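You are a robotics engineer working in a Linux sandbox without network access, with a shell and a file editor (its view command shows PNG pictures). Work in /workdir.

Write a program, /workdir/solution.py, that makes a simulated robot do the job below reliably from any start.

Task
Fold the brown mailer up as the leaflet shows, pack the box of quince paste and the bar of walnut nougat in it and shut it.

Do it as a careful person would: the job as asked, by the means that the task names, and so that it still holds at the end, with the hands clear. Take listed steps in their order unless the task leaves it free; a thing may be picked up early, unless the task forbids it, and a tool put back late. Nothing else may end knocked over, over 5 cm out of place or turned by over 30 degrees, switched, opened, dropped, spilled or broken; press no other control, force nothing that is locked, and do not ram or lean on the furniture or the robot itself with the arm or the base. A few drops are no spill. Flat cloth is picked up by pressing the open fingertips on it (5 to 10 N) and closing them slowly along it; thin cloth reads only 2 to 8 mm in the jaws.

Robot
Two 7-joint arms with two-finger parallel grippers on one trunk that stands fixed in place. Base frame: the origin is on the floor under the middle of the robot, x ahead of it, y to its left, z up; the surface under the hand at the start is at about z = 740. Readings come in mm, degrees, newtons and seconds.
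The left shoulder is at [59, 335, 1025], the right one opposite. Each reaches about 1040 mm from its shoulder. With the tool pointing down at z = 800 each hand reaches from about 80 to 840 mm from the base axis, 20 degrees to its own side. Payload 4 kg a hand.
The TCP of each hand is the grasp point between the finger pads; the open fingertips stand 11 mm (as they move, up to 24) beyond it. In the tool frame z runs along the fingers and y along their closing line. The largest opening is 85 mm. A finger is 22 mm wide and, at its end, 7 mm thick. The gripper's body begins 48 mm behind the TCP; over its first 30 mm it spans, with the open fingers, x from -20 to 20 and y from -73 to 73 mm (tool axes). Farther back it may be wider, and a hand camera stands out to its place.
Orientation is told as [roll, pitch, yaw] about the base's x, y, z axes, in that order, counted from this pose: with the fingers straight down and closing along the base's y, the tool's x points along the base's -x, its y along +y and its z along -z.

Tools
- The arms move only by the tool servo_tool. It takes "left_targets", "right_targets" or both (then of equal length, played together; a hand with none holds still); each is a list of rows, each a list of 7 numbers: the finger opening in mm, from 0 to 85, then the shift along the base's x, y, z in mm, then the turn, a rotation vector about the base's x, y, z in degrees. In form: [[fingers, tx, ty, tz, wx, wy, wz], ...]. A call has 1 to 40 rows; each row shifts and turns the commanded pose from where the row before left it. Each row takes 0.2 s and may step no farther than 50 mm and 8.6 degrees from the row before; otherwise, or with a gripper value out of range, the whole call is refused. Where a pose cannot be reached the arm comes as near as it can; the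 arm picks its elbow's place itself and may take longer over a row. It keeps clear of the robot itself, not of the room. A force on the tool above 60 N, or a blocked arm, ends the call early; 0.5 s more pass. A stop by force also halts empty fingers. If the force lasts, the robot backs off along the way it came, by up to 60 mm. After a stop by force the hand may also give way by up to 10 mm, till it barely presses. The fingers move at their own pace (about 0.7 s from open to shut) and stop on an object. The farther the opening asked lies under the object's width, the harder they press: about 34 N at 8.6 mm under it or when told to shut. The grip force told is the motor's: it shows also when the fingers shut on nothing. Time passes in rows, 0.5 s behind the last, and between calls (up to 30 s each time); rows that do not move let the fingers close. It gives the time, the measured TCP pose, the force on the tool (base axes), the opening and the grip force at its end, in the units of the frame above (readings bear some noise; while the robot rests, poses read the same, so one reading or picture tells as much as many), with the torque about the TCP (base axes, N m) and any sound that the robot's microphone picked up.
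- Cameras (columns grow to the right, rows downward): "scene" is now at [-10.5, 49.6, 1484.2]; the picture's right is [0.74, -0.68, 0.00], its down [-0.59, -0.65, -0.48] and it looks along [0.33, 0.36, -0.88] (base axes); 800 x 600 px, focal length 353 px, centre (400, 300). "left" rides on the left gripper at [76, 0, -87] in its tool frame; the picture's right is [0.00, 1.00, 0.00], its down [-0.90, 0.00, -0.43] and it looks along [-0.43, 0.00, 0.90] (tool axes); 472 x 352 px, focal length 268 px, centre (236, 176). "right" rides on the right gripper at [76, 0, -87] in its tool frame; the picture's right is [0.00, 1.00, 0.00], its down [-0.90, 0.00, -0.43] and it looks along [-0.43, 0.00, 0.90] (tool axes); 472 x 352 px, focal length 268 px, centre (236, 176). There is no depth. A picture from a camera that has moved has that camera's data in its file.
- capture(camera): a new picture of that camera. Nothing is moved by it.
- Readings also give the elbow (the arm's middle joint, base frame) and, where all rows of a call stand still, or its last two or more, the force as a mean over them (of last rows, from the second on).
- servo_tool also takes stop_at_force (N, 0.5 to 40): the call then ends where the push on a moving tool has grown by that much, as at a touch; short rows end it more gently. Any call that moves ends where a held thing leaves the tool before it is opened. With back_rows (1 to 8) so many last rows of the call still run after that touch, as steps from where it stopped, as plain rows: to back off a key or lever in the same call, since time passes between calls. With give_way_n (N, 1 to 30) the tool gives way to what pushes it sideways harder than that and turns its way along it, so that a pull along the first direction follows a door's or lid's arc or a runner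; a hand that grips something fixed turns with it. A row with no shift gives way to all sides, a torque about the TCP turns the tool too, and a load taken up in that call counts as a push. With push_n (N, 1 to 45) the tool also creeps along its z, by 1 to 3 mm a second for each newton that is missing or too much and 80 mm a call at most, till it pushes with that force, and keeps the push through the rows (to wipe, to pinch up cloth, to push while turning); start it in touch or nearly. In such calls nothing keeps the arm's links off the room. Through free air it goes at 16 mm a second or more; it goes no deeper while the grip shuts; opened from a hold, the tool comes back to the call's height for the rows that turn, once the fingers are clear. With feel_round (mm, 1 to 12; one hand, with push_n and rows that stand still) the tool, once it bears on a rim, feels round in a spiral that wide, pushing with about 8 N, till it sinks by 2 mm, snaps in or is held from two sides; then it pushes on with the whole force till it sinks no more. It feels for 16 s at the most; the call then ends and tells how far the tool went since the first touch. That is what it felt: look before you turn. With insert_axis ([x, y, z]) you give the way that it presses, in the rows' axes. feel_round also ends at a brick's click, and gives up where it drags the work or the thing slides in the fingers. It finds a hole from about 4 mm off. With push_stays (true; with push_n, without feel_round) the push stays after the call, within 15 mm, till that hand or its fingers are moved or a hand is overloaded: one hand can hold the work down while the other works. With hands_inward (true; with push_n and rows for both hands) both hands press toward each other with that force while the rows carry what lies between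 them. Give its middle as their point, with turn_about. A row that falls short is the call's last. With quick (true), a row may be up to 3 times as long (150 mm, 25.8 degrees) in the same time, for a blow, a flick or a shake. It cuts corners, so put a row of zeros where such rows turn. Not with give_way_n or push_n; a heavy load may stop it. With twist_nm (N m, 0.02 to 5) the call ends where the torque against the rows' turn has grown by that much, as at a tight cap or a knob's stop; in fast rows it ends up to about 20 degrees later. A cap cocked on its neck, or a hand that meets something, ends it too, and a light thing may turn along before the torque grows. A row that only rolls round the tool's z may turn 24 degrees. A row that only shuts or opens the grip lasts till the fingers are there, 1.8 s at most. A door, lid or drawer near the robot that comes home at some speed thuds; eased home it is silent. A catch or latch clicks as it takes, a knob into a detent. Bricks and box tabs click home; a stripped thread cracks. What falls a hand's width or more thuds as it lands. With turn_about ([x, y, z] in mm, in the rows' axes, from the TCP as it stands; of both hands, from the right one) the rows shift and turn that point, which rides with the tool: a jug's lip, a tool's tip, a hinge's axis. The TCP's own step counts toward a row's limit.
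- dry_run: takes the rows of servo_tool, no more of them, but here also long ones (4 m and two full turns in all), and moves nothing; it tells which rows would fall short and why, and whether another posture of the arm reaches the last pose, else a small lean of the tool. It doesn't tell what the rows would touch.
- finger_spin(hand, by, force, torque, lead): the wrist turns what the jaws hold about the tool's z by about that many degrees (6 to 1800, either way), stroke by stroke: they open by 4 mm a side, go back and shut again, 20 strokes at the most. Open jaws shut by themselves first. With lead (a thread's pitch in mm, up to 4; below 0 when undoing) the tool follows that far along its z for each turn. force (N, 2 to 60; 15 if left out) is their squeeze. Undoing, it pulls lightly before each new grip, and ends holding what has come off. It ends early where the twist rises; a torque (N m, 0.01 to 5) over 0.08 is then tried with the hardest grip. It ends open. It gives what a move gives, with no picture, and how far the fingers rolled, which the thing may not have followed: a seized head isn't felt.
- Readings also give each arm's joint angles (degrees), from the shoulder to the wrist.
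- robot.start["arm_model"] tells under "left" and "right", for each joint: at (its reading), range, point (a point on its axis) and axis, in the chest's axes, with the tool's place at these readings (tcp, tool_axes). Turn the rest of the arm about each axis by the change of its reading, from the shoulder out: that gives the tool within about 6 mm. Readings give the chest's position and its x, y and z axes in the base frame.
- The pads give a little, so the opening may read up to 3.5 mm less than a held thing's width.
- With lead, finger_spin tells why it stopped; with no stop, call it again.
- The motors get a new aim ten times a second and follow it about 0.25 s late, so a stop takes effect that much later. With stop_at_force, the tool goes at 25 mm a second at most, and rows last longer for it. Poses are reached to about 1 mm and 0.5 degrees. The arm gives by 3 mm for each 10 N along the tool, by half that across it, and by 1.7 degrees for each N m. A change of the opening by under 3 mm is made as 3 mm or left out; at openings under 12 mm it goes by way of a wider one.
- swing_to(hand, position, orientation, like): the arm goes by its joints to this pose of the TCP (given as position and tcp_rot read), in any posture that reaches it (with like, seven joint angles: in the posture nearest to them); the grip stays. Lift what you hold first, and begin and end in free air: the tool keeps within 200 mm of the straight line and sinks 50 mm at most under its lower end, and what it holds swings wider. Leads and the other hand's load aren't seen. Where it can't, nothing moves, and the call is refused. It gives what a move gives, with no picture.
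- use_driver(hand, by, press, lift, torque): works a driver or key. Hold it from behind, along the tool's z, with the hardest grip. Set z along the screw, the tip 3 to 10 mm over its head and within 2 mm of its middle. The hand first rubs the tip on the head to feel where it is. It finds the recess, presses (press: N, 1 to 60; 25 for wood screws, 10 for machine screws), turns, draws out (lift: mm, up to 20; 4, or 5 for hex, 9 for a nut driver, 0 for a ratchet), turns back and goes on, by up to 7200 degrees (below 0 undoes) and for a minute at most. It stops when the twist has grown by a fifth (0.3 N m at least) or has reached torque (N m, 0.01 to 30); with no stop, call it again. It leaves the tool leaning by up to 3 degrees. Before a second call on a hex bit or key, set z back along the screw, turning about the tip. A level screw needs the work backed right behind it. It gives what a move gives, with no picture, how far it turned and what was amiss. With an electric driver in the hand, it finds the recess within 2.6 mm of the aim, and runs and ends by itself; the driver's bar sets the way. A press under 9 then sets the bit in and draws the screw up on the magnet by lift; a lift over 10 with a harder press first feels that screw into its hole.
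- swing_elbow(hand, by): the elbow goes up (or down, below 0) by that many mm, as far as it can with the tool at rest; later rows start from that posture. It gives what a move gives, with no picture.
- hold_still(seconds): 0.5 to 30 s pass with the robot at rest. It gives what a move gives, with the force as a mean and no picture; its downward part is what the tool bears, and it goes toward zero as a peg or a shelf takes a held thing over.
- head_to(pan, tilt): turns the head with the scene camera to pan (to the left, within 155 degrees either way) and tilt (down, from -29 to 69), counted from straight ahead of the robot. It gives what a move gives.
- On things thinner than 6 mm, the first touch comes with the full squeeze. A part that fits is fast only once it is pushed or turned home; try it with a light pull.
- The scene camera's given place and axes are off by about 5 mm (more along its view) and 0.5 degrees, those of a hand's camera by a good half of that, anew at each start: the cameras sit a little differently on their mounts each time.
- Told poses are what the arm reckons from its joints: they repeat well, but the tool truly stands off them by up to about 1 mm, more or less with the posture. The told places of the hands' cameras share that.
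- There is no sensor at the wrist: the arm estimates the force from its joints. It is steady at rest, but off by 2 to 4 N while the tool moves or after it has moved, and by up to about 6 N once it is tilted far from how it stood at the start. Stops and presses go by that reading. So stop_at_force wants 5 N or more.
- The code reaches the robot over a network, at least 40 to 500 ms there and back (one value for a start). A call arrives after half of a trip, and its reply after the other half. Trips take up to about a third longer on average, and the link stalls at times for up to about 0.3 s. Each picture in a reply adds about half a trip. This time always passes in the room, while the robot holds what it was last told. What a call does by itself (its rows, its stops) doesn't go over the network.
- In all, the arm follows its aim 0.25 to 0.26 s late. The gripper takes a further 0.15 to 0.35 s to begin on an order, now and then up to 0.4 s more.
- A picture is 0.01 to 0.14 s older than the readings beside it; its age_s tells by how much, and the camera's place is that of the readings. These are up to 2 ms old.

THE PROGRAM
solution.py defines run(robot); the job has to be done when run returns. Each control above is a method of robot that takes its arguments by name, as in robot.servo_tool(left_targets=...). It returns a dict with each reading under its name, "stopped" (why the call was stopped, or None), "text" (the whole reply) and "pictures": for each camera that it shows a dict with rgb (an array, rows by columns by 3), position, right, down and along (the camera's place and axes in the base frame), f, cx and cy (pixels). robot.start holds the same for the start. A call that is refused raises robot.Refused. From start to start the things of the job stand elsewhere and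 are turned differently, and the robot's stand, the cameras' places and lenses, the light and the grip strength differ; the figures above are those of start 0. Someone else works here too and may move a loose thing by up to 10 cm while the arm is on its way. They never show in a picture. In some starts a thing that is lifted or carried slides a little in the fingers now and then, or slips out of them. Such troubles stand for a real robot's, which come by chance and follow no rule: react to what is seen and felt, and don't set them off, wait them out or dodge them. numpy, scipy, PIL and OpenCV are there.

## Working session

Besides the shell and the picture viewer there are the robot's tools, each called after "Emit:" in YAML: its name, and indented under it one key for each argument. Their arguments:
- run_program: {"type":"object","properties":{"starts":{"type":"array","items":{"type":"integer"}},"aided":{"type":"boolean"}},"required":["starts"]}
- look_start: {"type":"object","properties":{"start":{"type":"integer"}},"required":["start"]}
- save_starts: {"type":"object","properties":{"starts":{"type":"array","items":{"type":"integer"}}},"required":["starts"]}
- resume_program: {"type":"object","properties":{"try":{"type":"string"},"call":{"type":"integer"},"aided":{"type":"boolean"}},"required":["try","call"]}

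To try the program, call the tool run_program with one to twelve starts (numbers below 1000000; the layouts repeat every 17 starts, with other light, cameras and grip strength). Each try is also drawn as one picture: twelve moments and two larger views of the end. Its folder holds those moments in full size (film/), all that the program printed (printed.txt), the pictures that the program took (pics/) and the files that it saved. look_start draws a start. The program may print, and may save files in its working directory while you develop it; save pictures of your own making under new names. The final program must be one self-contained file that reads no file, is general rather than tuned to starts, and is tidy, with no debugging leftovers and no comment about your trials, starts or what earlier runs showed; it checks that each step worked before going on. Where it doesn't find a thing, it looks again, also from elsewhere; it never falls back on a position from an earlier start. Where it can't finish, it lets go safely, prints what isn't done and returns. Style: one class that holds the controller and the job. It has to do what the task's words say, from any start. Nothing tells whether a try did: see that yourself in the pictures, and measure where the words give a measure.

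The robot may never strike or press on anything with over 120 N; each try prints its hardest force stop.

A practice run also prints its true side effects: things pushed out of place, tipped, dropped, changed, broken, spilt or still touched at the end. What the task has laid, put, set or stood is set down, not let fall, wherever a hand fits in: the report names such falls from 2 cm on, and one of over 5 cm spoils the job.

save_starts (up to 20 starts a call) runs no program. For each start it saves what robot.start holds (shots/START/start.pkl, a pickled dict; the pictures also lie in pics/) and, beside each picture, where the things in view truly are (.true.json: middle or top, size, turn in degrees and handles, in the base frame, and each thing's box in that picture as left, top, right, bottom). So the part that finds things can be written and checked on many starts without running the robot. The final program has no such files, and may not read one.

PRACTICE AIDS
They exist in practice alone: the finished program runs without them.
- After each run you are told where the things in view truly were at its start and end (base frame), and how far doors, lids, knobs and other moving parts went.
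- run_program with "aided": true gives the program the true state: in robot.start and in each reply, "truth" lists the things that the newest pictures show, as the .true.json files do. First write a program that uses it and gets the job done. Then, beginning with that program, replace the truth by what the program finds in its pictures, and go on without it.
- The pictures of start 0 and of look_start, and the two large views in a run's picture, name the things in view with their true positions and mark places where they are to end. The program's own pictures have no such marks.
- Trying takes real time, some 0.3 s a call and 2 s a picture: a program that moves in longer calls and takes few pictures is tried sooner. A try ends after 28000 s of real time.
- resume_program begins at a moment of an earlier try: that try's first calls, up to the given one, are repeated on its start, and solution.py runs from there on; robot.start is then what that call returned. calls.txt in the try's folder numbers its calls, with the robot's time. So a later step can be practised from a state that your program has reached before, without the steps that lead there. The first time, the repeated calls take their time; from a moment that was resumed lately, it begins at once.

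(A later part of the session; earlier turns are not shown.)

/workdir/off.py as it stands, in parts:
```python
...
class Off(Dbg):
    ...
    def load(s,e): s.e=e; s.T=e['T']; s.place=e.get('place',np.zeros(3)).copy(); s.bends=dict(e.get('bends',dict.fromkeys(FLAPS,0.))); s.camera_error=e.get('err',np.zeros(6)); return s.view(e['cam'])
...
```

Emit:
run_program:
  starts: [218,219,220,212]

```text
start 218: the program ran to its end; ended at 1294 s after 433 calls; force stops 0; side effects: none; picture: runs/102_start218/film.png
truly, at the start (base frame, mm): brown mailer middle [429.0, 606.0, 741.0], turned -109.0 degrees; box of quince paste middle [486.0, 150.0, 753.0], turned 71.0 degrees; brown mailer inside top [432.0, 604.0, 743.0], turned -109.0 degrees; bar of walnut nougat middle [513.0, 271.0, 753.0], turned 82.0 degrees; brown mailer front wall middle [345.0, 635.0, 741.0], turned to 0.0 degrees (shut 90.0, open 0.0); brown mailer right outer wall middle [387.0, 487.0, 741.0], turned to -0.0 degrees (shut 90.0, open 0.0); brown mailer right front ear middle [308.0, 526.0, 741.0], turned to -0.0 degrees (shut 90.0, open 0.0); brown mailer back wall middle [513.0, 576.0, 741.0], turned to -0.0 degrees (shut 90.0, open 0.0); brown mailer right wall top middle [375.0, 453.0, 741.0], turned to 0.0 degrees (shut 90.0, open 0.0); brown mailer right back ear middle [473.0, 468.0, 741.0], turned to 0.0 degrees (shut 90.0, open 0.0); brown mailer left front ear middle [384.0, 743.0, 741.0], turned to -0.0 degrees (shut 90.0, open 0.0); brown mailer left outer wall middle [470.0, 725.0, 741.0], turned to -0.0 degrees (shut 90.0, open 0.0); brown mailer right inner wall middle [363.0, 420.0, 741.0], turned to 0.0 degrees (shut 90.0, open 0.0); brown mailer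 left back ear middle [549.0, 685.0, 741.0], turned to 0.0 degrees (shut 90.0, open 0.0); brown mailer left wall top middle [482.0, 759.0, 741.0], turned to 0.0 degrees (shut 90.0, open 0.0); brown mailer lid middle [595.0, 547.0, 741.0], turned to -0.0 degrees (shut 90.0, open 0.0)
truly, at the end (base frame, mm): walnut sweets tray middle [498.0, 212.0, 746.0], turned -13.0 degrees; brown mailer right wall top middle [513.0, 422.0, 807.0], turned to 88.7 degrees (shut 90.0, open 0.0); brown mailer right outer wall middle [513.0, 419.0, 774.0], turned to 89.6 degrees (shut 90.0, open 0.0); brown mailer right lid wing middle [514.0, 432.0, 782.0], turned to 93.4 degrees (shut 90.0, open 0.0); brown mailer lid middle [517.0, 512.0, 806.0], turned to 89.9 degrees (shut 90.0, open 0.0); brown mailer back wall middle [572.0, 510.0, 774.0], turned to 90.8 degrees (shut 90.0, open 0.0); brown mailer front wall middle [459.0, 514.0, 774.0], turned to 89.4 degrees (shut 90.0, open 0.0); brown mailer left wall top middle [519.0, 602.0, 806.0], turned to 90.6 degrees (shut 90.0, open 0.0)
truly, parts that move: brown mailer front wall turns from 90 (shut) to 0 (open) degrees: 0 at the start, 0 to 149.7 on the way, 89.4 at the end; brown mailer right outer wall turns from 90 (shut) to 0 (open) degrees: -0 at the start, -0 to 99 on the way, 89.6 at the end; brown mailer right front ear turns from 90 (shut) to 0 (open) degrees: -0 at the start, -35.6 to 162.7 on the way, 89.5 at the end; brown mailer back wall turns from 90 (shut) to 0 (open) degrees: -0 at the start, -0 to 141.7 on the way, 90.8 at the end; brown mailer right wall top turns from 90 (shut) to 0 (open) degrees: 0 at the start, 0 to 93.9 on the way, 88.7 at the end; brown mailer right back ear turns from 90 (shut)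 to 0 (open) degrees: 0 at the start, -13.1 to 149.7 on the way, 89.5 at the end; brown mailer left front ear turns from 90 (shut) to 0 (open) degrees: -0 at the start, -35.6 to 161.4 on the way, 89.5 at the end; brown mailer left outer wall turns from 90 (shut) to 0 (open) degrees: -0 at the start, -0 to 90.4 on the way, 89.6 at the end
The mailer is folded up, packed and shut.

start 219: the program ran to its end; ended at 1232 s after 449 calls; force stops 0; side effects: none; picture: runs/102_start219/film.png
truly, at the start (base frame, mm): brown mailer middle [444.0, 643.0, 741.0], turned -89.0 degrees; box of quince paste middle [530.0, 296.0, 753.0], turned -148.0 degrees; brown mailer inside top [448.0, 643.0, 743.0], turned -89.0 degrees; bar of walnut nougat middle [432.0, 220.0, 753.0], turned -137.0 degrees; brown mailer right back ear middle [535.0, 530.0, 741.0], turned to 0.0 degrees (shut 90.0, open 0.0); brown mailer right outer wall middle [447.0, 517.0, 741.0], turned to -0.0 degrees (shut 90.0, open 0.0); brown mailer right wall top middle [448.0, 481.0, 741.0], turned to 0.0 degrees (shut 90.0, open 0.0); brown mailer back wall middle [533.0, 645.0, 741.0], turned to -0.0 degrees (shut 90.0, open 0.0); brown mailer right lid wing middle [623.0, 541.0, 741.0], turned to 0.0 degrees (shut 90.0, open 0.0); brown mailer right inner wall middle [449.0, 446.0, 741.0], turned to 0.0 degrees (shut 90.0, open 0.0); brown mailer lid middle [620.0, 647.0, 741.0], turned to -0.0 degrees (shut 90.0, open 0.0); brown mailer right front ear middle [359.0, 526.0, 741.0], turned to -0.0 degrees (shut 90.0, open 0.0); brown mailer front wall middle [355.0, 641.0, 741.0], turned to 0.0 degrees (shut 90.0, open 0.0); brown mailer left back ear middle [529.0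, 760.0, 741.0], turned to 0.0 degrees (shut 90.0, open 0.0); brown mailer tuck flap middle [704.0, 649.0, 741.0], turned to -0.0 degrees (shut 90.0, open 0.0); brown mailer left lid wing middle [618.0, 753.0, 741.0], turned to 0.0 degrees (shut 90.0, open 0.0)
truly, at the end (base frame, mm): walnut sweets tray middle [475.0, 255.0, 746.0], turned 128.0 degrees; brown mailer right wall top middle [500.0, 457.0, 807.0], turned to 83.8 degrees (shut 90.0, open 0.0); brown mailer right outer wall middle [500.0, 454.0, 774.0], turned to 89.6 degrees (shut 90.0, open 0.0); brown mailer right lid wing middle [500.0, 465.0, 781.0], turned to 90.3 degrees (shut 90.0, open 0.0); brown mailer lid middle [497.0, 547.0, 805.0], turned to 90.5 degrees (shut 90.0, open 0.0); brown mailer front wall middle [440.0, 545.0, 774.0], turned to 89.5 degrees (shut 90.0, open 0.0); brown mailer back wall middle [552.0, 549.0, 774.0], turned to 90.8 degrees (shut 90.0, open 0.0); brown mailer left wall top middle [493.0, 637.0, 806.0], turned to 92.6 degrees (shut 90.0, open 0.0)
truly, parts that move: brown mailer right back ear turns from 90 (shut) to 0 (open) degrees: 0 at the start, -18.3 to 148.6 on the way, 89.5 at the end; brown mailer right outer wall turns from 90 (shut) to 0 (open) degrees: -0 at the start, -0 to 97.2 on the way, 89.6 at the end; brown mailer right wall top turns from 90 (shut) to 0 (open) degrees: 0 at the start, 0 to 89.5 on the way, 83.8 at the end; brown mailer back wall turns from 90 (shut) to 0 (open) degrees: -0 at the start, -0 to 143.9 on the way, 90.8 at the end; brown mailer right lid wing turns from 90 (shut) to 0 (open) degrees: 0 at the start, -2.5 to 172 on the way, 90.3 at the end; brown mailer right inner wall turns from 90 (shut) to 0 (open) degrees: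 0 at the start, 0 to 128.1 on the way, 95.5 at the end; brown mailer lid turns from 90 (shut) to 0 (open) degrees: -0 at the start, -53.4 to 91.5 on the way, 90.5 at the end; brown mailer right front ear turns from 90 (shut) to 0 (open) degrees: -0 at the start, -41.2 to 163.1 on the way, 89.5 at the end
The mailer is folded up, packed and shut.

start 220: the program ran to its end; ended at 1221 s after 462 calls; force stops 0; side effects: none; picture: runs/102_start220/film.png
truly, at the start (base frame, mm): brown mailer middle [501.0, 658.0, 741.0], turned -62.0 degrees; box of quince paste middle [529.0, 243.0, 753.0], turned -85.0 degrees; brown mailer inside top [505.0, 660.0, 743.0], turned -62.0 degrees; bar of walnut nougat middle [552.0, 121.0, 753.0], turned -74.0 degrees; brown mailer front wall middle [423.0, 617.0, 741.0], turned to 0.0 degrees (shut 90.0, open 0.0); brown mailer left front ear middle [370.0, 719.0, 741.0], turned to -0.0 degrees (shut 90.0, open 0.0); brown mailer left outer wall middle [443.0, 770.0, 741.0], turned to -0.0 degrees (shut 90.0, open 0.0); brown mailer right front ear middle [478.0, 516.0, 741.0], turned to -0.0 degrees (shut 90.0, open 0.0); brown mailer left wall top middle [426.0, 801.0, 741.0], turned to 0.0 degrees (shut 90.0, open 0.0); brown mailer back wall middle [580.0, 700.0, 741.0], turned to -0.0 degrees (shut 90.0, open 0.0); brown mailer right outer wall middle [560.0, 547.0, 741.0], turned to -0.0 degrees (shut 90.0, open 0.0); brown mailer left inner wall middle [409.0, 833.0, 741.0], turned to 0.0 degrees (shut 90.0, open 0.0); brown mailer left back ear middle [525.0, 801.0, 741.0], turned to 0.0 degrees (shut 90.0, open 0.0); brown mailer right wall top middle [577.0, 515.0, 741.0], turned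 to 0.0 degrees (shut 90.0, open 0.0); brown mailer right back ear middle [633.0, 597.0, 741.0], turned to 0.0 degrees (shut 90.0, open 0.0); brown mailer right inner wall middle [593.0, 484.0, 741.0], turned to 0.0 degrees (shut 90.0, open 0.0)
truly, at the end (base frame, mm): walnut sweets tray middle [539.0, 177.0, 746.0], turned -170.0 degrees; brown mailer right wall top middle [504.0, 382.0, 806.0], turned to 90.9 degrees (shut 90.0, open 0.0); brown mailer right outer wall middle [504.0, 379.0, 774.0], turned to 89.6 degrees (shut 90.0, open 0.0); brown mailer right lid wing middle [505.0, 391.0, 781.0], turned to 91.6 degrees (shut 90.0, open 0.0); brown mailer lid middle [504.0, 472.0, 805.0], turned to 90.9 degrees (shut 90.0, open 0.0); brown mailer back wall middle [559.0, 473.0, 774.0], turned to 90.8 degrees (shut 90.0, open 0.0); brown mailer front wall middle [446.0, 472.0, 774.0], turned to 89.5 degrees (shut 90.0, open 0.0); brown mailer left wall top middle [502.0, 562.0, 806.0], turned to 91.7 degrees (shut 90.0, open 0.0)
truly, parts that move: brown mailer front wall turns from 90 (shut) to 0 (open) degrees: 0 at the start, 0 to 149.1 on the way, 89.5 at the end; brown mailer left front ear turns from 90 (shut) to 0 (open) degrees: -0 at the start, -33 to 159.1 on the way, 89.5 at the end; brown mailer left outer wall turns from 90 (shut) to 0 (open) degrees: -0 at the start, -0 to 90.4 on the way, 89.6 at the end; brown mailer right front ear turns from 90 (shut) to 0 (open) degrees: -0 at the start, -33 to 157.2 on the way, 89.5 at the end; brown mailer left wall top turns from 90 (shut) to 0 (open) degrees: 0 at the start, 0 to 97.7 on the way, 91.7 at the end; brown mailer back wall turns from 90 (shut) to 0 (open) degrees: -0 at the start,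 -0 to 143.4 on the way, 90.8 at the end; brown mailer right outer wall turns from 90 (shut) to 0 (open) degrees: -0 at the start, -0 to 97.8 on the way, 89.6 at the end; brown mailer left inner wall turns from 90 (shut) to 0 (open) degrees: 0 at the start, 0 to 109.4 on the way, 87.6 at the end
The mailer is folded up, packed and shut.

start 212: the program ran to its end; ended at 1249 s after 446 calls; force stops 0; side effects: none; picture: runs/102_start212/film.png
truly, at the start (base frame, mm): brown mailer middle [438.0, 686.0, 741.0], turned -93.0 degrees; box of quince paste middle [569.0, 423.0, 753.0], turned -93.0 degrees; brown mailer inside top [442.0, 686.0, 743.0], turned -93.0 degrees; bar of walnut nougat middle [576.0, 299.0, 753.0], turned -82.0 degrees; brown mailer right front ear middle [345.0, 575.0, 741.0], turned to -0.0 degrees (shut 90.0, open 0.0); brown mailer right wall top middle [431.0, 524.0, 741.0], turned to 0.0 degrees (shut 90.0, open 0.0); brown mailer right outer wall middle [432.0, 560.0, 741.0], turned to -0.0 degrees (shut 90.0, open 0.0); brown mailer right inner wall middle [429.0, 489.0, 741.0], turned to 0.0 degrees (shut 90.0, open 0.0); brown mailer front wall middle [350.0, 690.0, 741.0], turned to 0.0 degrees (shut 90.0, open 0.0); brown mailer right back ear middle [520.0, 567.0, 741.0], turned to 0.0 degrees (shut 90.0, open 0.0); brown mailer back wall middle [528.0, 682.0, 741.0], turned to -0.0 degrees (shut 90.0, open 0.0); brown mailer right lid wing middle [610.0, 571.0, 741.0], turned to 0.0 degrees (shut 90.0, open 0.0); brown mailer left front ear middle [356.0, 805.0, 741.0], turned to -0.0 degrees (shut 90.0, open 0.0); walnut sweets tray middle [573.0, 355.0, 746.0], turned -177.0 degrees; brown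 mailer lid middle [615.0, 677.0, 741.0], turned to -0.0 degrees (shut 90.0, open 0.0); brown mailer left outer wall middle [445.0, 812.0, 741.0], turned to -0.0 degrees (shut 90.0, open 0.0)
truly, at the end (base frame, mm): walnut sweets tray middle [572.0, 352.0, 746.0], turned -177.0 degrees; brown mailer right wall top middle [508.0, 548.0, 807.0], turned to 81.6 degrees (shut 90.0, open 0.0); brown mailer right outer wall middle [507.0, 545.0, 774.0], turned to 89.6 degrees (shut 90.0, open 0.0); brown mailer right lid wing middle [509.0, 556.0, 781.0], turned to 89.2 degrees (shut 90.0, open 0.0); brown mailer lid middle [509.0, 638.0, 805.0], turned to 90.4 degrees (shut 90.0, open 0.0); brown mailer back wall middle [565.0, 637.0, 774.0], turned to 90.7 degrees (shut 90.0, open 0.0); mailer leaflet middle [867.0, 532.0, 873.0], turned -94.0 degrees; brown mailer front wall middle [452.0, 639.0, 774.0], turned to 89.5 degrees (shut 90.0, open 0.0); brown mailer left wall top middle [510.0, 728.0, 806.0], turned to 91.6 degrees (shut 90.0, open 0.0)
truly, parts that move: brown mailer right front ear turns from 90 (shut) to 0 (open) degrees: -0 at the start, -36.7 to 164.9 on the way, 89.5 at the end; brown mailer right wall top turns from 90 (shut) to 0 (open) degrees: 0 at the start, 0 to 87.6 on the way, 81.6 at the end; brown mailer right outer wall turns from 90 (shut) to 0 (open) degrees: -0 at the start, -0 to 98.2 on the way, 89.6 at the end; brown mailer right inner wall turns from 90 (shut) to 0 (open) degrees: 0 at the start, 0 to 122.3 on the way, 97.7 at the end; brown mailer front wall turns from 90 (shut) to 0 (open) degrees: 0 at the start, 0 to 150.1 on the way, 89.5 at the end; brown mailer right back ear turns from 90 (shut) to 0 (open) degrees: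 0 at the start, -22.8 to 149.4 on the way, 89.5 at the end; brown mailer back wall turns from 90 (shut) to 0 (open) degrees: -0 at the start, -0 to 145.8 on the way, 90.7 at the end; brown mailer right lid wing turns from 90 (shut) to 0 (open) degrees: 0 at the start, -3.9 to 172 on the way, 89.2 at the end
The mailer is folded up, packed and shut.
```

View /workdir/runs/102_start212/film.png

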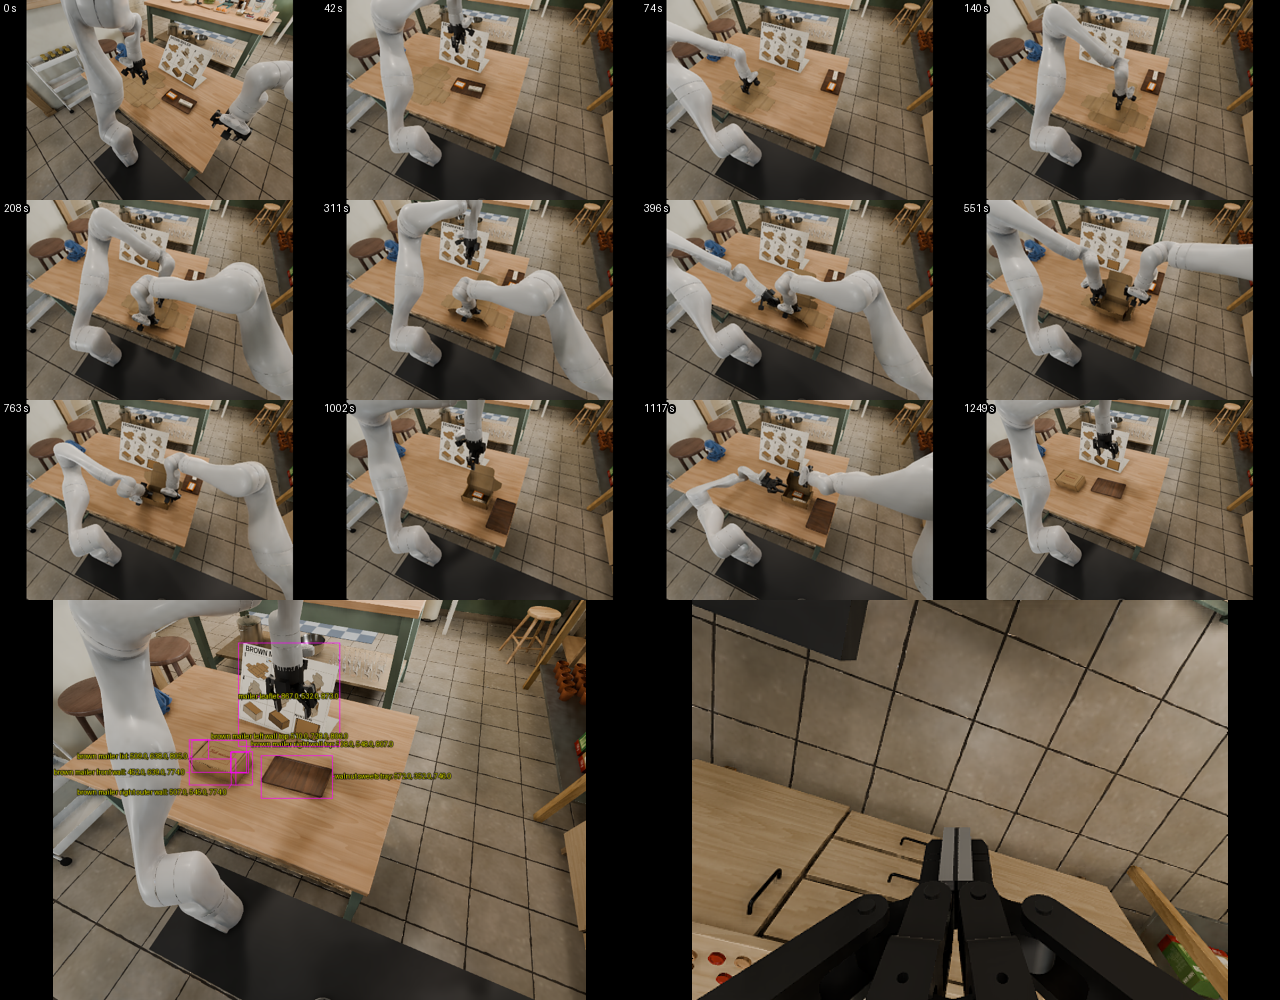

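```bash
cd /workdir; ls runs/102_start212 runs/102_start212/film; ls runs/102_start212/pics | tail -30; cat runs/102_start212/printed.txt; ls start0/pics
```

```text
runs/102_start212:
calls.txt
film
film.png
pics
printed.txt
solution.py

runs/102_start212/film:
00_0s.png
01_42s.png
02_74s.png
03_140s.png
04_208s.png
05_311s.png
06_396s.png
07_551s.png
08_763s.png
09_1002s.png
10_1117s.png
11_1249s.png
323_left.json
323_left.png
325_left.json
325_left.png
327_left.json
327_left.png
330_left.json
330_left.png
344_left.json
344_left.png
347_left.json
347_left.png
349_left.json
349_left.png
363_left.json
363_left.png
397_left.json
397_left.png
428_left.json
428_left.png
444_left.json
444_left.png
473_left.json
473_left.png
483_left.json
483_left.png
485_left.json
485_left.png
495_left.json
495_left.png
The mailer is folded up, packed and shut.
000_left.json
000_left.png
000_right.json
000_right.png
000_scene.json
000_scene.png
```

```bash
cd /workdir; cat > ends.py <<'E'
import sys,glob,re
from PIL import Image, ImageDraw
runs=[r for p in sys.argv[1:] for r in sorted(glob.glob(f'runs/{p}*'))]
W,H=354,264
out=Image.new('RGB',(W*4,H*((len(runs)+1)//2)))
import json,numpy as np
for i,r in enumerate(runs):
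    fs=sorted(glob.glob(r+'/pics/*_left.png'))
    # last view with yaw -270 (tuck flap check) and the one after (lid check)
    k=[j for j,f in enumerate(fs) if (lambda d: d.get('right',d.get('camera',{}) and [0,0,0]))(json.load(open(f[:-3]+'json')))[0]<-0.8]
    j=k[-1]
    for c,f in enumerate(fs[j:j+2]):
        im=Image.open(f).convert('RGB').crop((59,30,413,294)); ImageDraw.Draw(im).text((4,4),r[5:]+' '+f[-12:-9],fill=(0,0,255))
        out.paste(im,((i%2*2+c)*W,i//2*H))
out.save('pics/a.png')
E
cat runs/102_start212/pics/444_left.json; python ends.py 102; ls pics | head -50
```

```text
{"position": [562.7, 147.8, 1137.9], "right": [-1.0, 0.0015, 0.0017], "down": [0.0021, 0.9024, 0.4308], "along": [-0.0009, 0.4308, -0.9024], "f": 268.1, "cx": 236.0, "cy": 176.0, "age_s": 0.049}a.png
b.png
m0.png
m1.png
m2.png
```

View /workdir/pics/a.png

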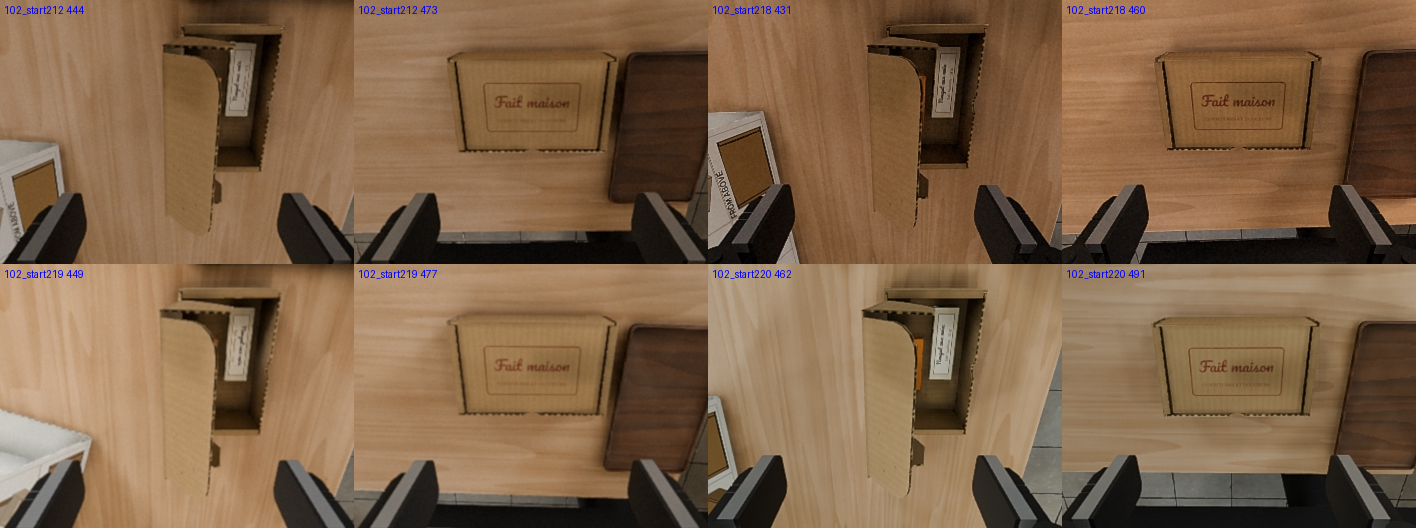

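```bash
cd /workdir; ls -la pics/a.png; ls runs | tail -8
```

```text
-rw-r--r-- 1 agent agent 949756 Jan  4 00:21 pics/a.png
101_start10
101_start11
101_start12
101_start13
102_start212
102_start218
102_start219
102_start220
```

Emit:
run_program:
  starts: [238,239,240,241,242,243,244,245,247,248,249,250]

```text
start 238: the program ran to its end; ended at 612 s after 202 calls; force stops 0; side effects: gift tray was pushed out of place; picture: runs/103_start238/film.png
truly, at the start (base frame, mm): brown mailer middle [446.0, 616.0, 741.0], turned -103.0 degrees; box of quince paste middle [531.0, 228.0, 753.0], turned 169.0 degrees; brown mailer inside top [450.0, 616.0, 743.0], turned -103.0 degrees; bar of walnut nougat middle [407.0, 239.0, 753.0], turned 180.0 degrees; brown mailer right front ear middle [335.0, 524.0, 741.0], turned to -0.0 degrees (shut 90.0, open 0.0); brown mailer right wall top middle [409.0, 459.0, 741.0], turned to 0.0 degrees (shut 90.0, open 0.0); brown mailer right outer wall middle [418.0, 494.0, 741.0], turned to -0.0 degrees (shut 90.0, open 0.0); brown mailer right inner wall middle [401.0, 424.0, 741.0], turned to 0.0 degrees (shut 90.0, open 0.0); brown mailer front wall middle [360.0, 637.0, 741.0], turned to 0.0 degrees (shut 90.0, open 0.0); brown mailer right back ear middle [505.0, 485.0, 741.0], turned to 0.0 degrees (shut 90.0, open 0.0); brown mailer back wall middle [533.0, 596.0, 741.0], turned to -0.0 degrees (shut 90.0, open 0.0); walnut sweets tray middle [463.0, 234.0, 746.0], turned 85.0 degrees; brown mailer right lid wing middle [594.0, 473.0, 741.0], turned to 0.0 degrees (shut 90.0, open 0.0); brown mailer left front ear middle [387.0, 748.0, 741.0], turned to -0.0 degrees (shut 90.0, open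 0.0); brown mailer left outer wall middle [475.0, 739.0, 741.0], turned to -0.0 degrees (shut 90.0, open 0.0); brown mailer lid middle [618.0, 576.0, 741.0], turned to -0.0 degrees (shut 90.0, open 0.0)
truly, at the end (base frame, mm): brown mailer middle [418.0, 248.0, 741.0], turned -89.0 degrees; box of quince paste middle [831.0, 54.0, 753.0], turned 174.0 degrees; brown mailer inside top [422.0, 248.0, 743.0], turned -89.0 degrees; bar of walnut nougat middle [707.0, 53.0, 753.0], turned -175.0 degrees; brown mailer tuck flap middle [616.0, 250.0, 886.0], turned to 1.2 degrees (shut 90.0, open 0.0); brown mailer lid middle [553.0, 250.0, 831.0], turned to -15.5 degrees (shut 90.0, open 0.0); brown mailer left lid wing middle [551.0, 356.0, 831.0], turned to 0.8 degrees (shut 90.0, open 0.0); brown mailer left back ear middle [470.0, 344.0, 781.0], turned to 78.7 degrees (shut 90.0, open 0.0); brown mailer left front ear middle [377.0, 341.0, 778.0], turned to 81.6 degrees (shut 90.0, open 0.0); brown mailer front wall middle [353.0, 248.0, 773.0], turned to 75.5 degrees (shut 90.0, open 0.0); brown mailer right lid wing middle [554.0, 144.0, 831.0], turned to 0.1 degrees (shut 90.0, open 0.0); brown mailer back wall middle [492.0, 249.0, 769.0], turned to 55.8 degrees (shut 90.0, open 0.0); brown mailer right front ear middle [345.0, 134.0, 769.0], turned to -22.2 degrees (shut 90.0, open 0.0); brown mailer left outer wall middle [416.0, 374.0, 742.0], turned to 0.0 degrees (shut 90.0, open 0.0); brown mailer right back ear middle [495.0, 134.0, 766.0], turned to -7.0 degrees (shut 90.0, open 0.0); brown mailer left wall top middle [416.0, 410.0, 742.0], turned to -0.0 degrees (shut 90.0, open 0.0)
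truly, parts that move: brown mailer right front ear turns from 90 (shut) to 0 (open) degrees: -0 at the start, -37.4 to -0 on the way, -22.2 at the end; brown mailer right wall top turns from 90 (shut) to 0 (open) degrees: 0 at the start, 0 to 0 on the way, -0 at the end; brown mailer right outer wall turns from 90 (shut) to 0 (open) degrees: -0 at the start, -0 to 0.6 on the way, 0 at the end; brown mailer right inner wall turns from 90 (shut) to 0 (open) degrees: 0 at the start, 0 to 0 on the way, -0 at the end; brown mailer front wall turns from 90 (shut) to 0 (open) degrees: 0 at the start, 0 to 150.2 on the way, 75.5 at the end; brown mailer right back ear turns from 90 (shut) to 0 (open) degrees: 0 at the start, -18.9 to 0 on the way, -7 at the end; brown mailer back wall turns from 90 (shut) to 0 (open) degrees: -0 at the start, -0 to 144.1 on the way, 55.8 at the end; brown mailer right lid wing turns from 90 (shut) to 0 (open) degrees: 0 at the start, 0 to 0.1 on the way, 0.1 at the end
A try to fold the back wall broke off: the lid is not in the jaws
Giving up: could not fold the left ears. Not done: fold up the walls, pack the sweets, shut the mailer, put the tray back.

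start 239: the program ran to its end; ended at 1218 s after 443 calls; force stops 0; side effects: none; picture: runs/103_start239/film.png
truly, at the start (base frame, mm): brown mailer middle [425.0, 612.0, 741.0], turned -60.0 degrees; box of quince paste middle [432.0, 238.0, 753.0], turned -55.0 degrees; brown mailer inside top [428.0, 614.0, 743.0], turned -60.0 degrees; bar of walnut nougat middle [512.0, 144.0, 753.0], turned -44.0 degrees; brown mailer back wall middle [502.0, 657.0, 741.0], turned to -0.0 degrees (shut 90.0, open 0.0); brown mailer right outer wall middle [487.0, 503.0, 741.0], turned to -0.0 degrees (shut 90.0, open 0.0); brown mailer right back ear middle [558.0, 556.0, 741.0], turned to 0.0 degrees (shut 90.0, open 0.0); brown mailer front wall middle [348.0, 568.0, 741.0], turned to 0.0 degrees (shut 90.0, open 0.0); brown mailer right wall top middle [505.0, 472.0, 741.0], turned to 0.0 degrees (shut 90.0, open 0.0); brown mailer right front ear middle [406.0, 469.0, 741.0], turned to -0.0 degrees (shut 90.0, open 0.0); brown mailer left outer wall middle [362.0, 722.0, 741.0], turned to -0.0 degrees (shut 90.0, open 0.0); brown mailer lid middle [578.0, 700.0, 741.0], turned to -0.0 degrees (shut 90.0, open 0.0); brown mailer left back ear middle [444.0, 756.0, 741.0], turned to 0.0 degrees (shut 90.0, open 0.0); brown mailer right inner wall middle [523.0, 441.0, 741.0], turned to 0.0 degrees (shut 90.0, open 0.0); brown mailer right lid wing middle [631.0, 608.0, 741.0], turned to 0.0 degrees (shut 90.0, open 0.0); brown mailer left front ear middle [292.0, 669.0, 741.0], turned to -0.0 degrees (shut 90.0, open 0.0)
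truly, at the end (base frame, mm): walnut sweets tray middle [477.0, 189.0, 746.0], turned -140.0 degrees; brown mailer right wall top middle [508.0, 398.0, 807.0], turned to 88.7 degrees (shut 90.0, open 0.0); brown mailer right outer wall middle [508.0, 395.0, 774.0], turned to 89.6 degrees (shut 90.0, open 0.0); brown mailer right lid wing middle [509.0, 407.0, 781.0], turned to 90.7 degrees (shut 90.0, open 0.0); brown mailer lid middle [511.0, 489.0, 805.0], turned to 90.4 degrees (shut 90.0, open 0.0); brown mailer front wall middle [454.0, 490.0, 774.0], turned to 89.4 degrees (shut 90.0, open 0.0); brown mailer back wall middle [566.0, 487.0, 774.0], turned to 90.8 degrees (shut 90.0, open 0.0); brown mailer left wall top middle [513.0, 579.0, 806.0], turned to 92.1 degrees (shut 90.0, open 0.0)
truly, parts that move: brown mailer back wall turns from 90 (shut) to 0 (open) degrees: -0 at the start, -0 to 145.1 on the way, 90.8 at the end; brown mailer right outer wall turns from 90 (shut) to 0 (open) degrees: -0 at the start, -0 to 98.1 on the way, 89.6 at the end; brown mailer right back ear turns from 90 (shut) to 0 (open) degrees: 0 at the start, -21.2 to 153.2 on the way, 89.5 at the end; brown mailer front wall turns from 90 (shut) to 0 (open) degrees: 0 at the start, 0 to 150.1 on the way, 89.4 at the end; brown mailer right wall top turns from 90 (shut) to 0 (open) degrees: 0 at the start, 0 to 94.8 on the way, 88.7 at the end; brown mailer right front ear turns from 90 (shut) to 0 (open) degrees: -0 at the start, -36.8 to 157.8 on the way, 89.5 at the end; brown mailer left outer wall turns from 90 (shut) to 0 (open) degrees: -0 at the start, -0 to 90.5 on the way, 89.6 at the end; brown mailer lid turns from 90 (shut) to 0 (open) degrees: -0 at the start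, -55.1 to 91.5 on the way, 90.4 at the end
The mailer is folded up, packed and shut.

start 240: the program ran to its end; ended at 559 s after 234 calls; force stops 0; side effects: gift tray was pushed out of place; picture: runs/103_start240/film.png
truly, at the start (base frame, mm): brown mailer middle [419.0, 646.0, 741.0], turned -129.0 degrees; box of quince paste middle [476.0, 291.0, 753.0], turned -85.0 degrees; brown mailer inside top [422.0, 644.0, 743.0], turned -129.0 degrees; bar of walnut nougat middle [499.0, 169.0, 753.0], turned -74.0 degrees; brown mailer back wall middle [488.0, 590.0, 741.0], turned to -0.0 degrees (shut 90.0, open 0.0); brown mailer lid middle [556.0, 535.0, 741.0], turned to -0.0 degrees (shut 90.0, open 0.0); brown mailer right back ear middle [414.0, 502.0, 741.0], turned to 0.0 degrees (shut 90.0, open 0.0); brown mailer right lid wing middle [489.0, 452.0, 741.0], turned to 0.0 degrees (shut 90.0, open 0.0); brown mailer left lid wing middle [623.0, 617.0, 741.0], turned to 0.0 degrees (shut 90.0, open 0.0); brown mailer left back ear middle [560.0, 680.0, 741.0], turned to 0.0 degrees (shut 90.0, open 0.0); brown mailer tuck flap middle [620.0, 482.0, 741.0], turned to -0.0 degrees (shut 90.0, open 0.0); brown mailer right outer wall middle [339.0, 549.0, 741.0], turned to -0.0 degrees (shut 90.0, open 0.0); brown mailer left outer wall middle [499.0, 744.0, 741.0], turned to -0.0 degrees (shut 90.0, open 0.0); brown mailer right wall top middle [316.0, 521.0, 741.0], turned to 0.0 degrees (shut 90.0, open 0.0); brown mailer front wall middle [350.0, 702.0, 741.0], turned to 0.0 degrees (shut 90.0, open 0.0); brown mailer left wall top middle [521.0, 772.0, 741.0], turned to 0.0 degrees (shut 90.0, open 0.0)
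truly, at the end (base frame, mm): brown mailer middle [393.0, 247.0, 741.0], turned -93.0 degrees; box of quince paste middle [693.0, 52.0, 753.0], turned -6.0 degrees; brown mailer inside top [397.0, 247.0, 743.0], turned -93.0 degrees; bar of walnut nougat middle [817.0, 51.0, 753.0], turned 5.0 degrees; brown mailer front wall middle [330.0, 250.0, 773.0], turned to 77.6 degrees (shut 90.0, open 0.0); brown mailer back wall middle [482.0, 243.0, 742.0], turned to 0.0 degrees (shut 90.0, open 0.0); brown mailer left front ear middle [330.0, 364.0, 771.0], turned to -12.4 degrees (shut 90.0, open 0.0); brown mailer left back ear middle [486.0, 358.0, 742.0], turned to 0.0 degrees (shut 90.0, open 0.0); brown mailer left outer wall middle [399.0, 373.0, 742.0], turned to 0.0 degrees (shut 90.0, open 0.0); brown mailer right front ear middle [319.0, 136.0, 771.0], turned to -12.4 degrees (shut 90.0, open 0.0); brown mailer lid middle [569.0, 238.0, 741.0], turned to -0.0 degrees (shut 90.0, open 0.0); brown mailer right back ear middle [475.0, 128.0, 742.0], turned to 0.1 degrees (shut 90.0, open 0.0); brown mailer left wall top middle [401.0, 409.0, 742.0], turned to -0.0 degrees (shut 90.0, open 0.0); brown mailer right outer wall middle [387.0, 121.0, 742.0], turned to 0.0 degrees (shut 90.0, open 0.0); brown mailer left lid wing middle [574.0, 344.0, 742.0], turned to 0.0 degrees (shut 90.0, open 0.0); brown mailer left inner wall middle [402.0, 444.0, 742.0], turned to 0.0 degrees (shut 90.0, open 0.0)
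truly, parts that move: brown mailer back wall turns from 90 (shut) to 0 (open) degrees: -0 at the start, -0 to -0 on the way, 0 at the end; brown mailer lid turns from 90 (shut) to 0 (open) degrees: -0 at the start, -0.1 to -0 on the way, -0 at the end; brown mailer right back ear turns from 90 (shut) to 0 (open) degrees: 0 at the start, 0 to 0.1 on the way, 0.1 at the end; brown mailer right lid wing turns from 90 (shut) to 0 (open) degrees: 0 at the start, 0 to 0.1 on the way, 0.1 at the end; brown mailer left lid wing turns from 90 (shut) to 0 (open) degrees: 0 at the start, 0 to 0 on the way, 0 at the end; brown mailer left back ear turns from 90 (shut) to 0 (open) degrees: 0 at the start, 0 to 0.1 on the way, 0 at the end; brown mailer tuck flap turns from 90 (shut) to 0 (open) degrees: -0 at the start, -0 to -0 on the way, 0 at the end; brown mailer right outer wall turns from 90 (shut) to 0 (open) degrees: -0 at the start, -0 to -0 on the way, 0 at the end
A try to fold the front wall broke off: its edge slips off the finger
A try to fold the front wall broke off: its edge slips off the finger
A try to fold the front wall broke off: its edge slips off the finger
A try to fold the front wall broke off: its edge slips off the finger
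Giving up: could not fold the front wall. Not done: fold up the walls, pack the sweets, shut the mailer, put the tray back.

start 241: the program ran to its end; ended at 638 s after 257 calls; force stops 0; side effects: gift tray was pushed out of place; picture: runs/103_start241/film.png
truly, at the start (base frame, mm): brown mailer middle [519.0, 579.0, 741.0], turned -136.0 degrees; box of quince paste middle [590.0, 233.0, 753.0], turned -72.0 degrees; brown mailer inside top [522.0, 576.0, 743.0], turned -136.0 degrees; bar of walnut nougat middle [641.0, 120.0, 753.0], turned -61.0 degrees; brown mailer right inner wall middle [376.0, 443.0, 741.0], turned to 0.0 degrees (shut 90.0, open 0.0); brown mailer right wall top middle [402.0, 467.0, 741.0], turned to 0.0 degrees (shut 90.0, open 0.0); brown mailer right front ear middle [375.0, 563.0, 741.0], turned to -0.0 degrees (shut 90.0, open 0.0); brown mailer right outer wall middle [428.0, 492.0, 741.0], turned to -0.0 degrees (shut 90.0, open 0.0); walnut sweets tray middle [618.0, 171.0, 746.0], turned -156.0 degrees; brown mailer right back ear middle [496.0, 436.0, 741.0], turned to 0.0 degrees (shut 90.0, open 0.0); brown mailer front wall middle [458.0, 643.0, 741.0], turned to 0.0 degrees (shut 90.0, open 0.0); brown mailer right lid wing middle [564.0, 377.0, 741.0], turned to 0.0 degrees (shut 90.0, open 0.0); brown mailer back wall middle [581.0, 514.0, 741.0], turned to -0.0 degrees (shut 90.0, open 0.0)
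truly, at the end (base frame, mm): brown mailer middle [437.0, 250.0, 742.0], turned -94.0 degrees; box of quince paste middle [726.0, -5.0, 753.0], turned -6.0 degrees; brown mailer inside top [441.0, 250.0, 743.0], turned -94.0 degrees; bar of walnut nougat middle [850.0, -5.0, 753.0], turned 5.0 degrees; brown mailer front wall middle [375.0, 254.0, 773.0], turned to 79.6 degrees (shut 90.0, open 0.0); brown mailer back wall middle [526.0, 244.0, 742.0], turned to 0.0 degrees (shut 90.0, open 0.0); brown mailer left front ear middle [373.0, 368.0, 770.0], turned to -23.6 degrees (shut 90.0, open 0.0); brown mailer left back ear middle [532.0, 359.0, 742.0], turned to 0.1 degrees (shut 90.0, open 0.0); brown mailer left outer wall middle [446.0, 376.0, 742.0], turned to 0.0 degrees (shut 90.0, open 0.0); brown mailer right front ear middle [358.0, 142.0, 770.0], turned to -23.6 degrees (shut 90.0, open 0.0); brown mailer lid middle [613.0, 239.0, 742.0], turned to -0.0 degrees (shut 90.0, open 0.0); brown mailer right back ear middle [517.0, 130.0, 742.0], turned to 0.1 degrees (shut 90.0, open 0.0); brown mailer left wall top middle [448.0, 412.0, 742.0], turned to -0.0 degrees (shut 90.0, open 0.0); brown mailer right outer wall middle [429.0, 124.0, 742.0], turned to 0.0 degrees (shut 90.0, open 0.0); brown mailer left lid wing middle [621.0, 344.0, 742.0], turned to 0.1 degrees (shut 90.0, open 0.0); brown mailer left inner wall middle [450.0, 447.0, 742.0], turned to 0.0 degrees (shut 90.0, open 0.0)
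truly, parts that move: brown mailer right inner wall turns from 90 (shut) to 0 (open) degrees: 0 at the start, 0 to 0 on the way, 0 at the end; brown mailer right wall top turns from 90 (shut) to 0 (open) degrees: 0 at the start, 0 to 0 on the way, -0 at the end; brown mailer right front ear turns from 90 (shut) to 0 (open) degrees: -0 at the start, -40.2 to 0.1 on the way, -23.6 at the end; brown mailer right outer wall turns from 90 (shut) to 0 (open) degrees: -0 at the start, -0 to -0 on the way, 0 at the end; brown mailer right back ear turns from 90 (shut) to 0 (open) degrees: 0 at the start, 0 to 0.1 on the way, 0.1 at the end; brown mailer front wall turns from 90 (shut) to 0 (open) degrees: 0 at the start, 0 to 151 on the way, 79.6 at the end; brown mailer right lid wing turns from 90 (shut) to 0 (open) degrees: 0 at the start, 0 to 0.1 on the way, 0.1 at the end; brown mailer back wall turns from 90 (shut) to 0 (open) degrees: -0 at the start, -0 to -0 on the way, 0 at the end
A try to fold the front wall broke off: its edge slips off the finger
A try to fold the front wall broke off: its edge slips off the finger
A try to fold the front wall broke off: its edge slips off the finger
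A try to fold the front wall broke off: its edge slips off the finger
Giving up: could not fold the front wall. Not done: fold up the walls, pack the sweets, shut the mailer, put the tray back.

start 242: the program ran to its end; ended at 81 s after 38 calls; force stops 0; side effects: gift tray tipped; gift tray on the floor; gift quince on the floor; gift nougat on the floor; gift tray was pushed out of place; gift tray was dropped, not set down; picture: runs/103_start242/film.png
truly, at the start (base frame, mm): brown mailer middle [404.0, 585.0, 741.0], turned -81.0 degrees; box of quince paste middle [480.0, 243.0, 753.0], turned -135.0 degrees; brown mailer inside top [408.0, 586.0, 743.0], turned -81.0 degrees; bar of walnut nougat middle [402.0, 147.0, 753.0], turned -124.0 degrees; walnut sweets tray middle [437.0, 191.0, 746.0], turned 141.0 degrees; brown mailer right front ear middle [336.0, 457.0, 741.0], turned to -0.0 degrees (shut 90.0, open 0.0); brown mailer front wall middle [316.0, 571.0, 741.0], turned to 0.0 degrees (shut 90.0, open 0.0); brown mailer right outer wall middle [424.0, 461.0, 741.0], turned to -0.0 degrees (shut 90.0, open 0.0); brown mailer right wall top middle [430.0, 425.0, 741.0], turned to 0.0 degrees (shut 90.0, open 0.0); brown mailer right inner wall middle [435.0, 390.0, 741.0], turned to 0.0 degrees (shut 90.0, open 0.0); brown mailer right back ear middle [509.0, 485.0, 741.0], turned to 0.0 degrees (shut 90.0, open 0.0); brown mailer left front ear middle [299.0, 685.0, 741.0], turned to -0.0 degrees (shut 90.0, open 0.0); brown mailer back wall middle [492.0, 599.0, 741.0], turned to -0.0 degrees (shut 90.0, open 0.0); brown mailer left outer wall middle [384.0, 709.0, 741.0], turned to -0.0 degrees (shut 90.0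, open 0.0); brown mailer left wall top middle [378.0, 745.0, 741.0], turned to 0.0 degrees (shut 90.0, open 0.0); brown mailer left back ear middle [472.0, 712.0, 741.0], turned to 0.0 degrees (shut 90.0, open 0.0)
truly, at the end (base frame, mm): brown mailer middle [404.0, 585.0, 741.0], turned -81.0 degrees; box of quince paste middle [610.0, -335.0, 9.0], turned -117.0 degrees; brown mailer inside top [408.0, 586.0, 743.0], turned -81.0 degrees; mailer leaflet middle [877.0, 623.0, 873.0], turned -83.0 degrees
truly, parts that move: brown mailer right front ear turns from 90 (shut) to 0 (open) degrees: -0 at the start, -0 to -0 on the way, -0 at the end; brown mailer front wall turns from 90 (shut) to 0 (open) degrees: 0 at the start, 0 to 0 on the way, 0 at the end; brown mailer right outer wall turns from 90 (shut) to 0 (open) degrees: -0 at the start, -0 to -0 on the way, -0 at the end; brown mailer right wall top turns from 90 (shut) to 0 (open) degrees: 0 at the start, 0 to 0 on the way, 0 at the end; brown mailer right inner wall turns from 90 (shut) to 0 (open) degrees: 0 at the start, 0 to 0 on the way, 0 at the end; brown mailer right back ear turns from 90 (shut) to 0 (open) degrees: 0 at the start, 0 to 0 on the way, 0 at the end; brown mailer left front ear turns from 90 (shut) to 0 (open) degrees: -0 at the start, -0 to -0 on the way, -0 at the end; brown mailer back wall turns from 90 (shut) to 0 (open) degrees: -0 at the start, -0 to -0 on the way, -0 at the end
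A try to slide the tray broke off: the left hand did not end at [ 701. -649.  746.]
Giving up: the left hand did not end at [1017.  333.  952.]. Not done: make room for the blank, fold up the walls, pack the sweets, shut the mailer, put the tray back.

start 243: the program ran to its end; ended at 743 s after 260 calls; force stops 0; side effects: none; picture: runs/103_start243/film.png
truly, at the start (base frame, mm): brown mailer middle [368.0, 281.0, 741.0], turned -101.0 degrees; box of quince paste middle [404.0, -133.0, 753.0], turned -89.0 degrees; brown mailer inside top [372.0, 280.0, 743.0], turned -101.0 degrees; bar of walnut nougat middle [418.0, -256.0, 753.0], turned -78.0 degrees; brown mailer left lid wing middle [562.0, 352.0, 741.0], turned to 0.0 degrees (shut 90.0, open 0.0); brown mailer lid middle [541.0, 248.0, 741.0], turned to -0.0 degrees (shut 90.0, open 0.0); brown mailer left back ear middle [476.0, 378.0, 741.0], turned to 0.0 degrees (shut 90.0, open 0.0); brown mailer tuck flap middle [624.0, 232.0, 741.0], turned to -0.0 degrees (shut 90.0, open 0.0); brown mailer back wall middle [456.0, 264.0, 741.0], turned to -0.0 degrees (shut 90.0, open 0.0); brown mailer left outer wall middle [392.0, 405.0, 741.0], turned to -0.0 degrees (shut 90.0, open 0.0); walnut sweets tray middle [412.0, -200.0, 746.0], turned -173.0 degrees; brown mailer left wall top middle [399.0, 440.0, 741.0], turned to 0.0 degrees (shut 90.0, open 0.0); brown mailer right lid wing middle [522.0, 144.0, 741.0], turned to 0.0 degrees (shut 90.0, open 0.0); brown mailer left inner wall middle [406.0, 475.0, 741.0], turned to 0.0 degrees (shut 90.0, open 0.0); brown mailer right back ear middle [432.0, 152.0, 741.0], turned to 0.0 degrees (shut 90.0, open 0.0);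 brown mailer left front ear middle [304.0, 411.0, 741.0], turned to -0.0 degrees (shut 90.0, open 0.0)
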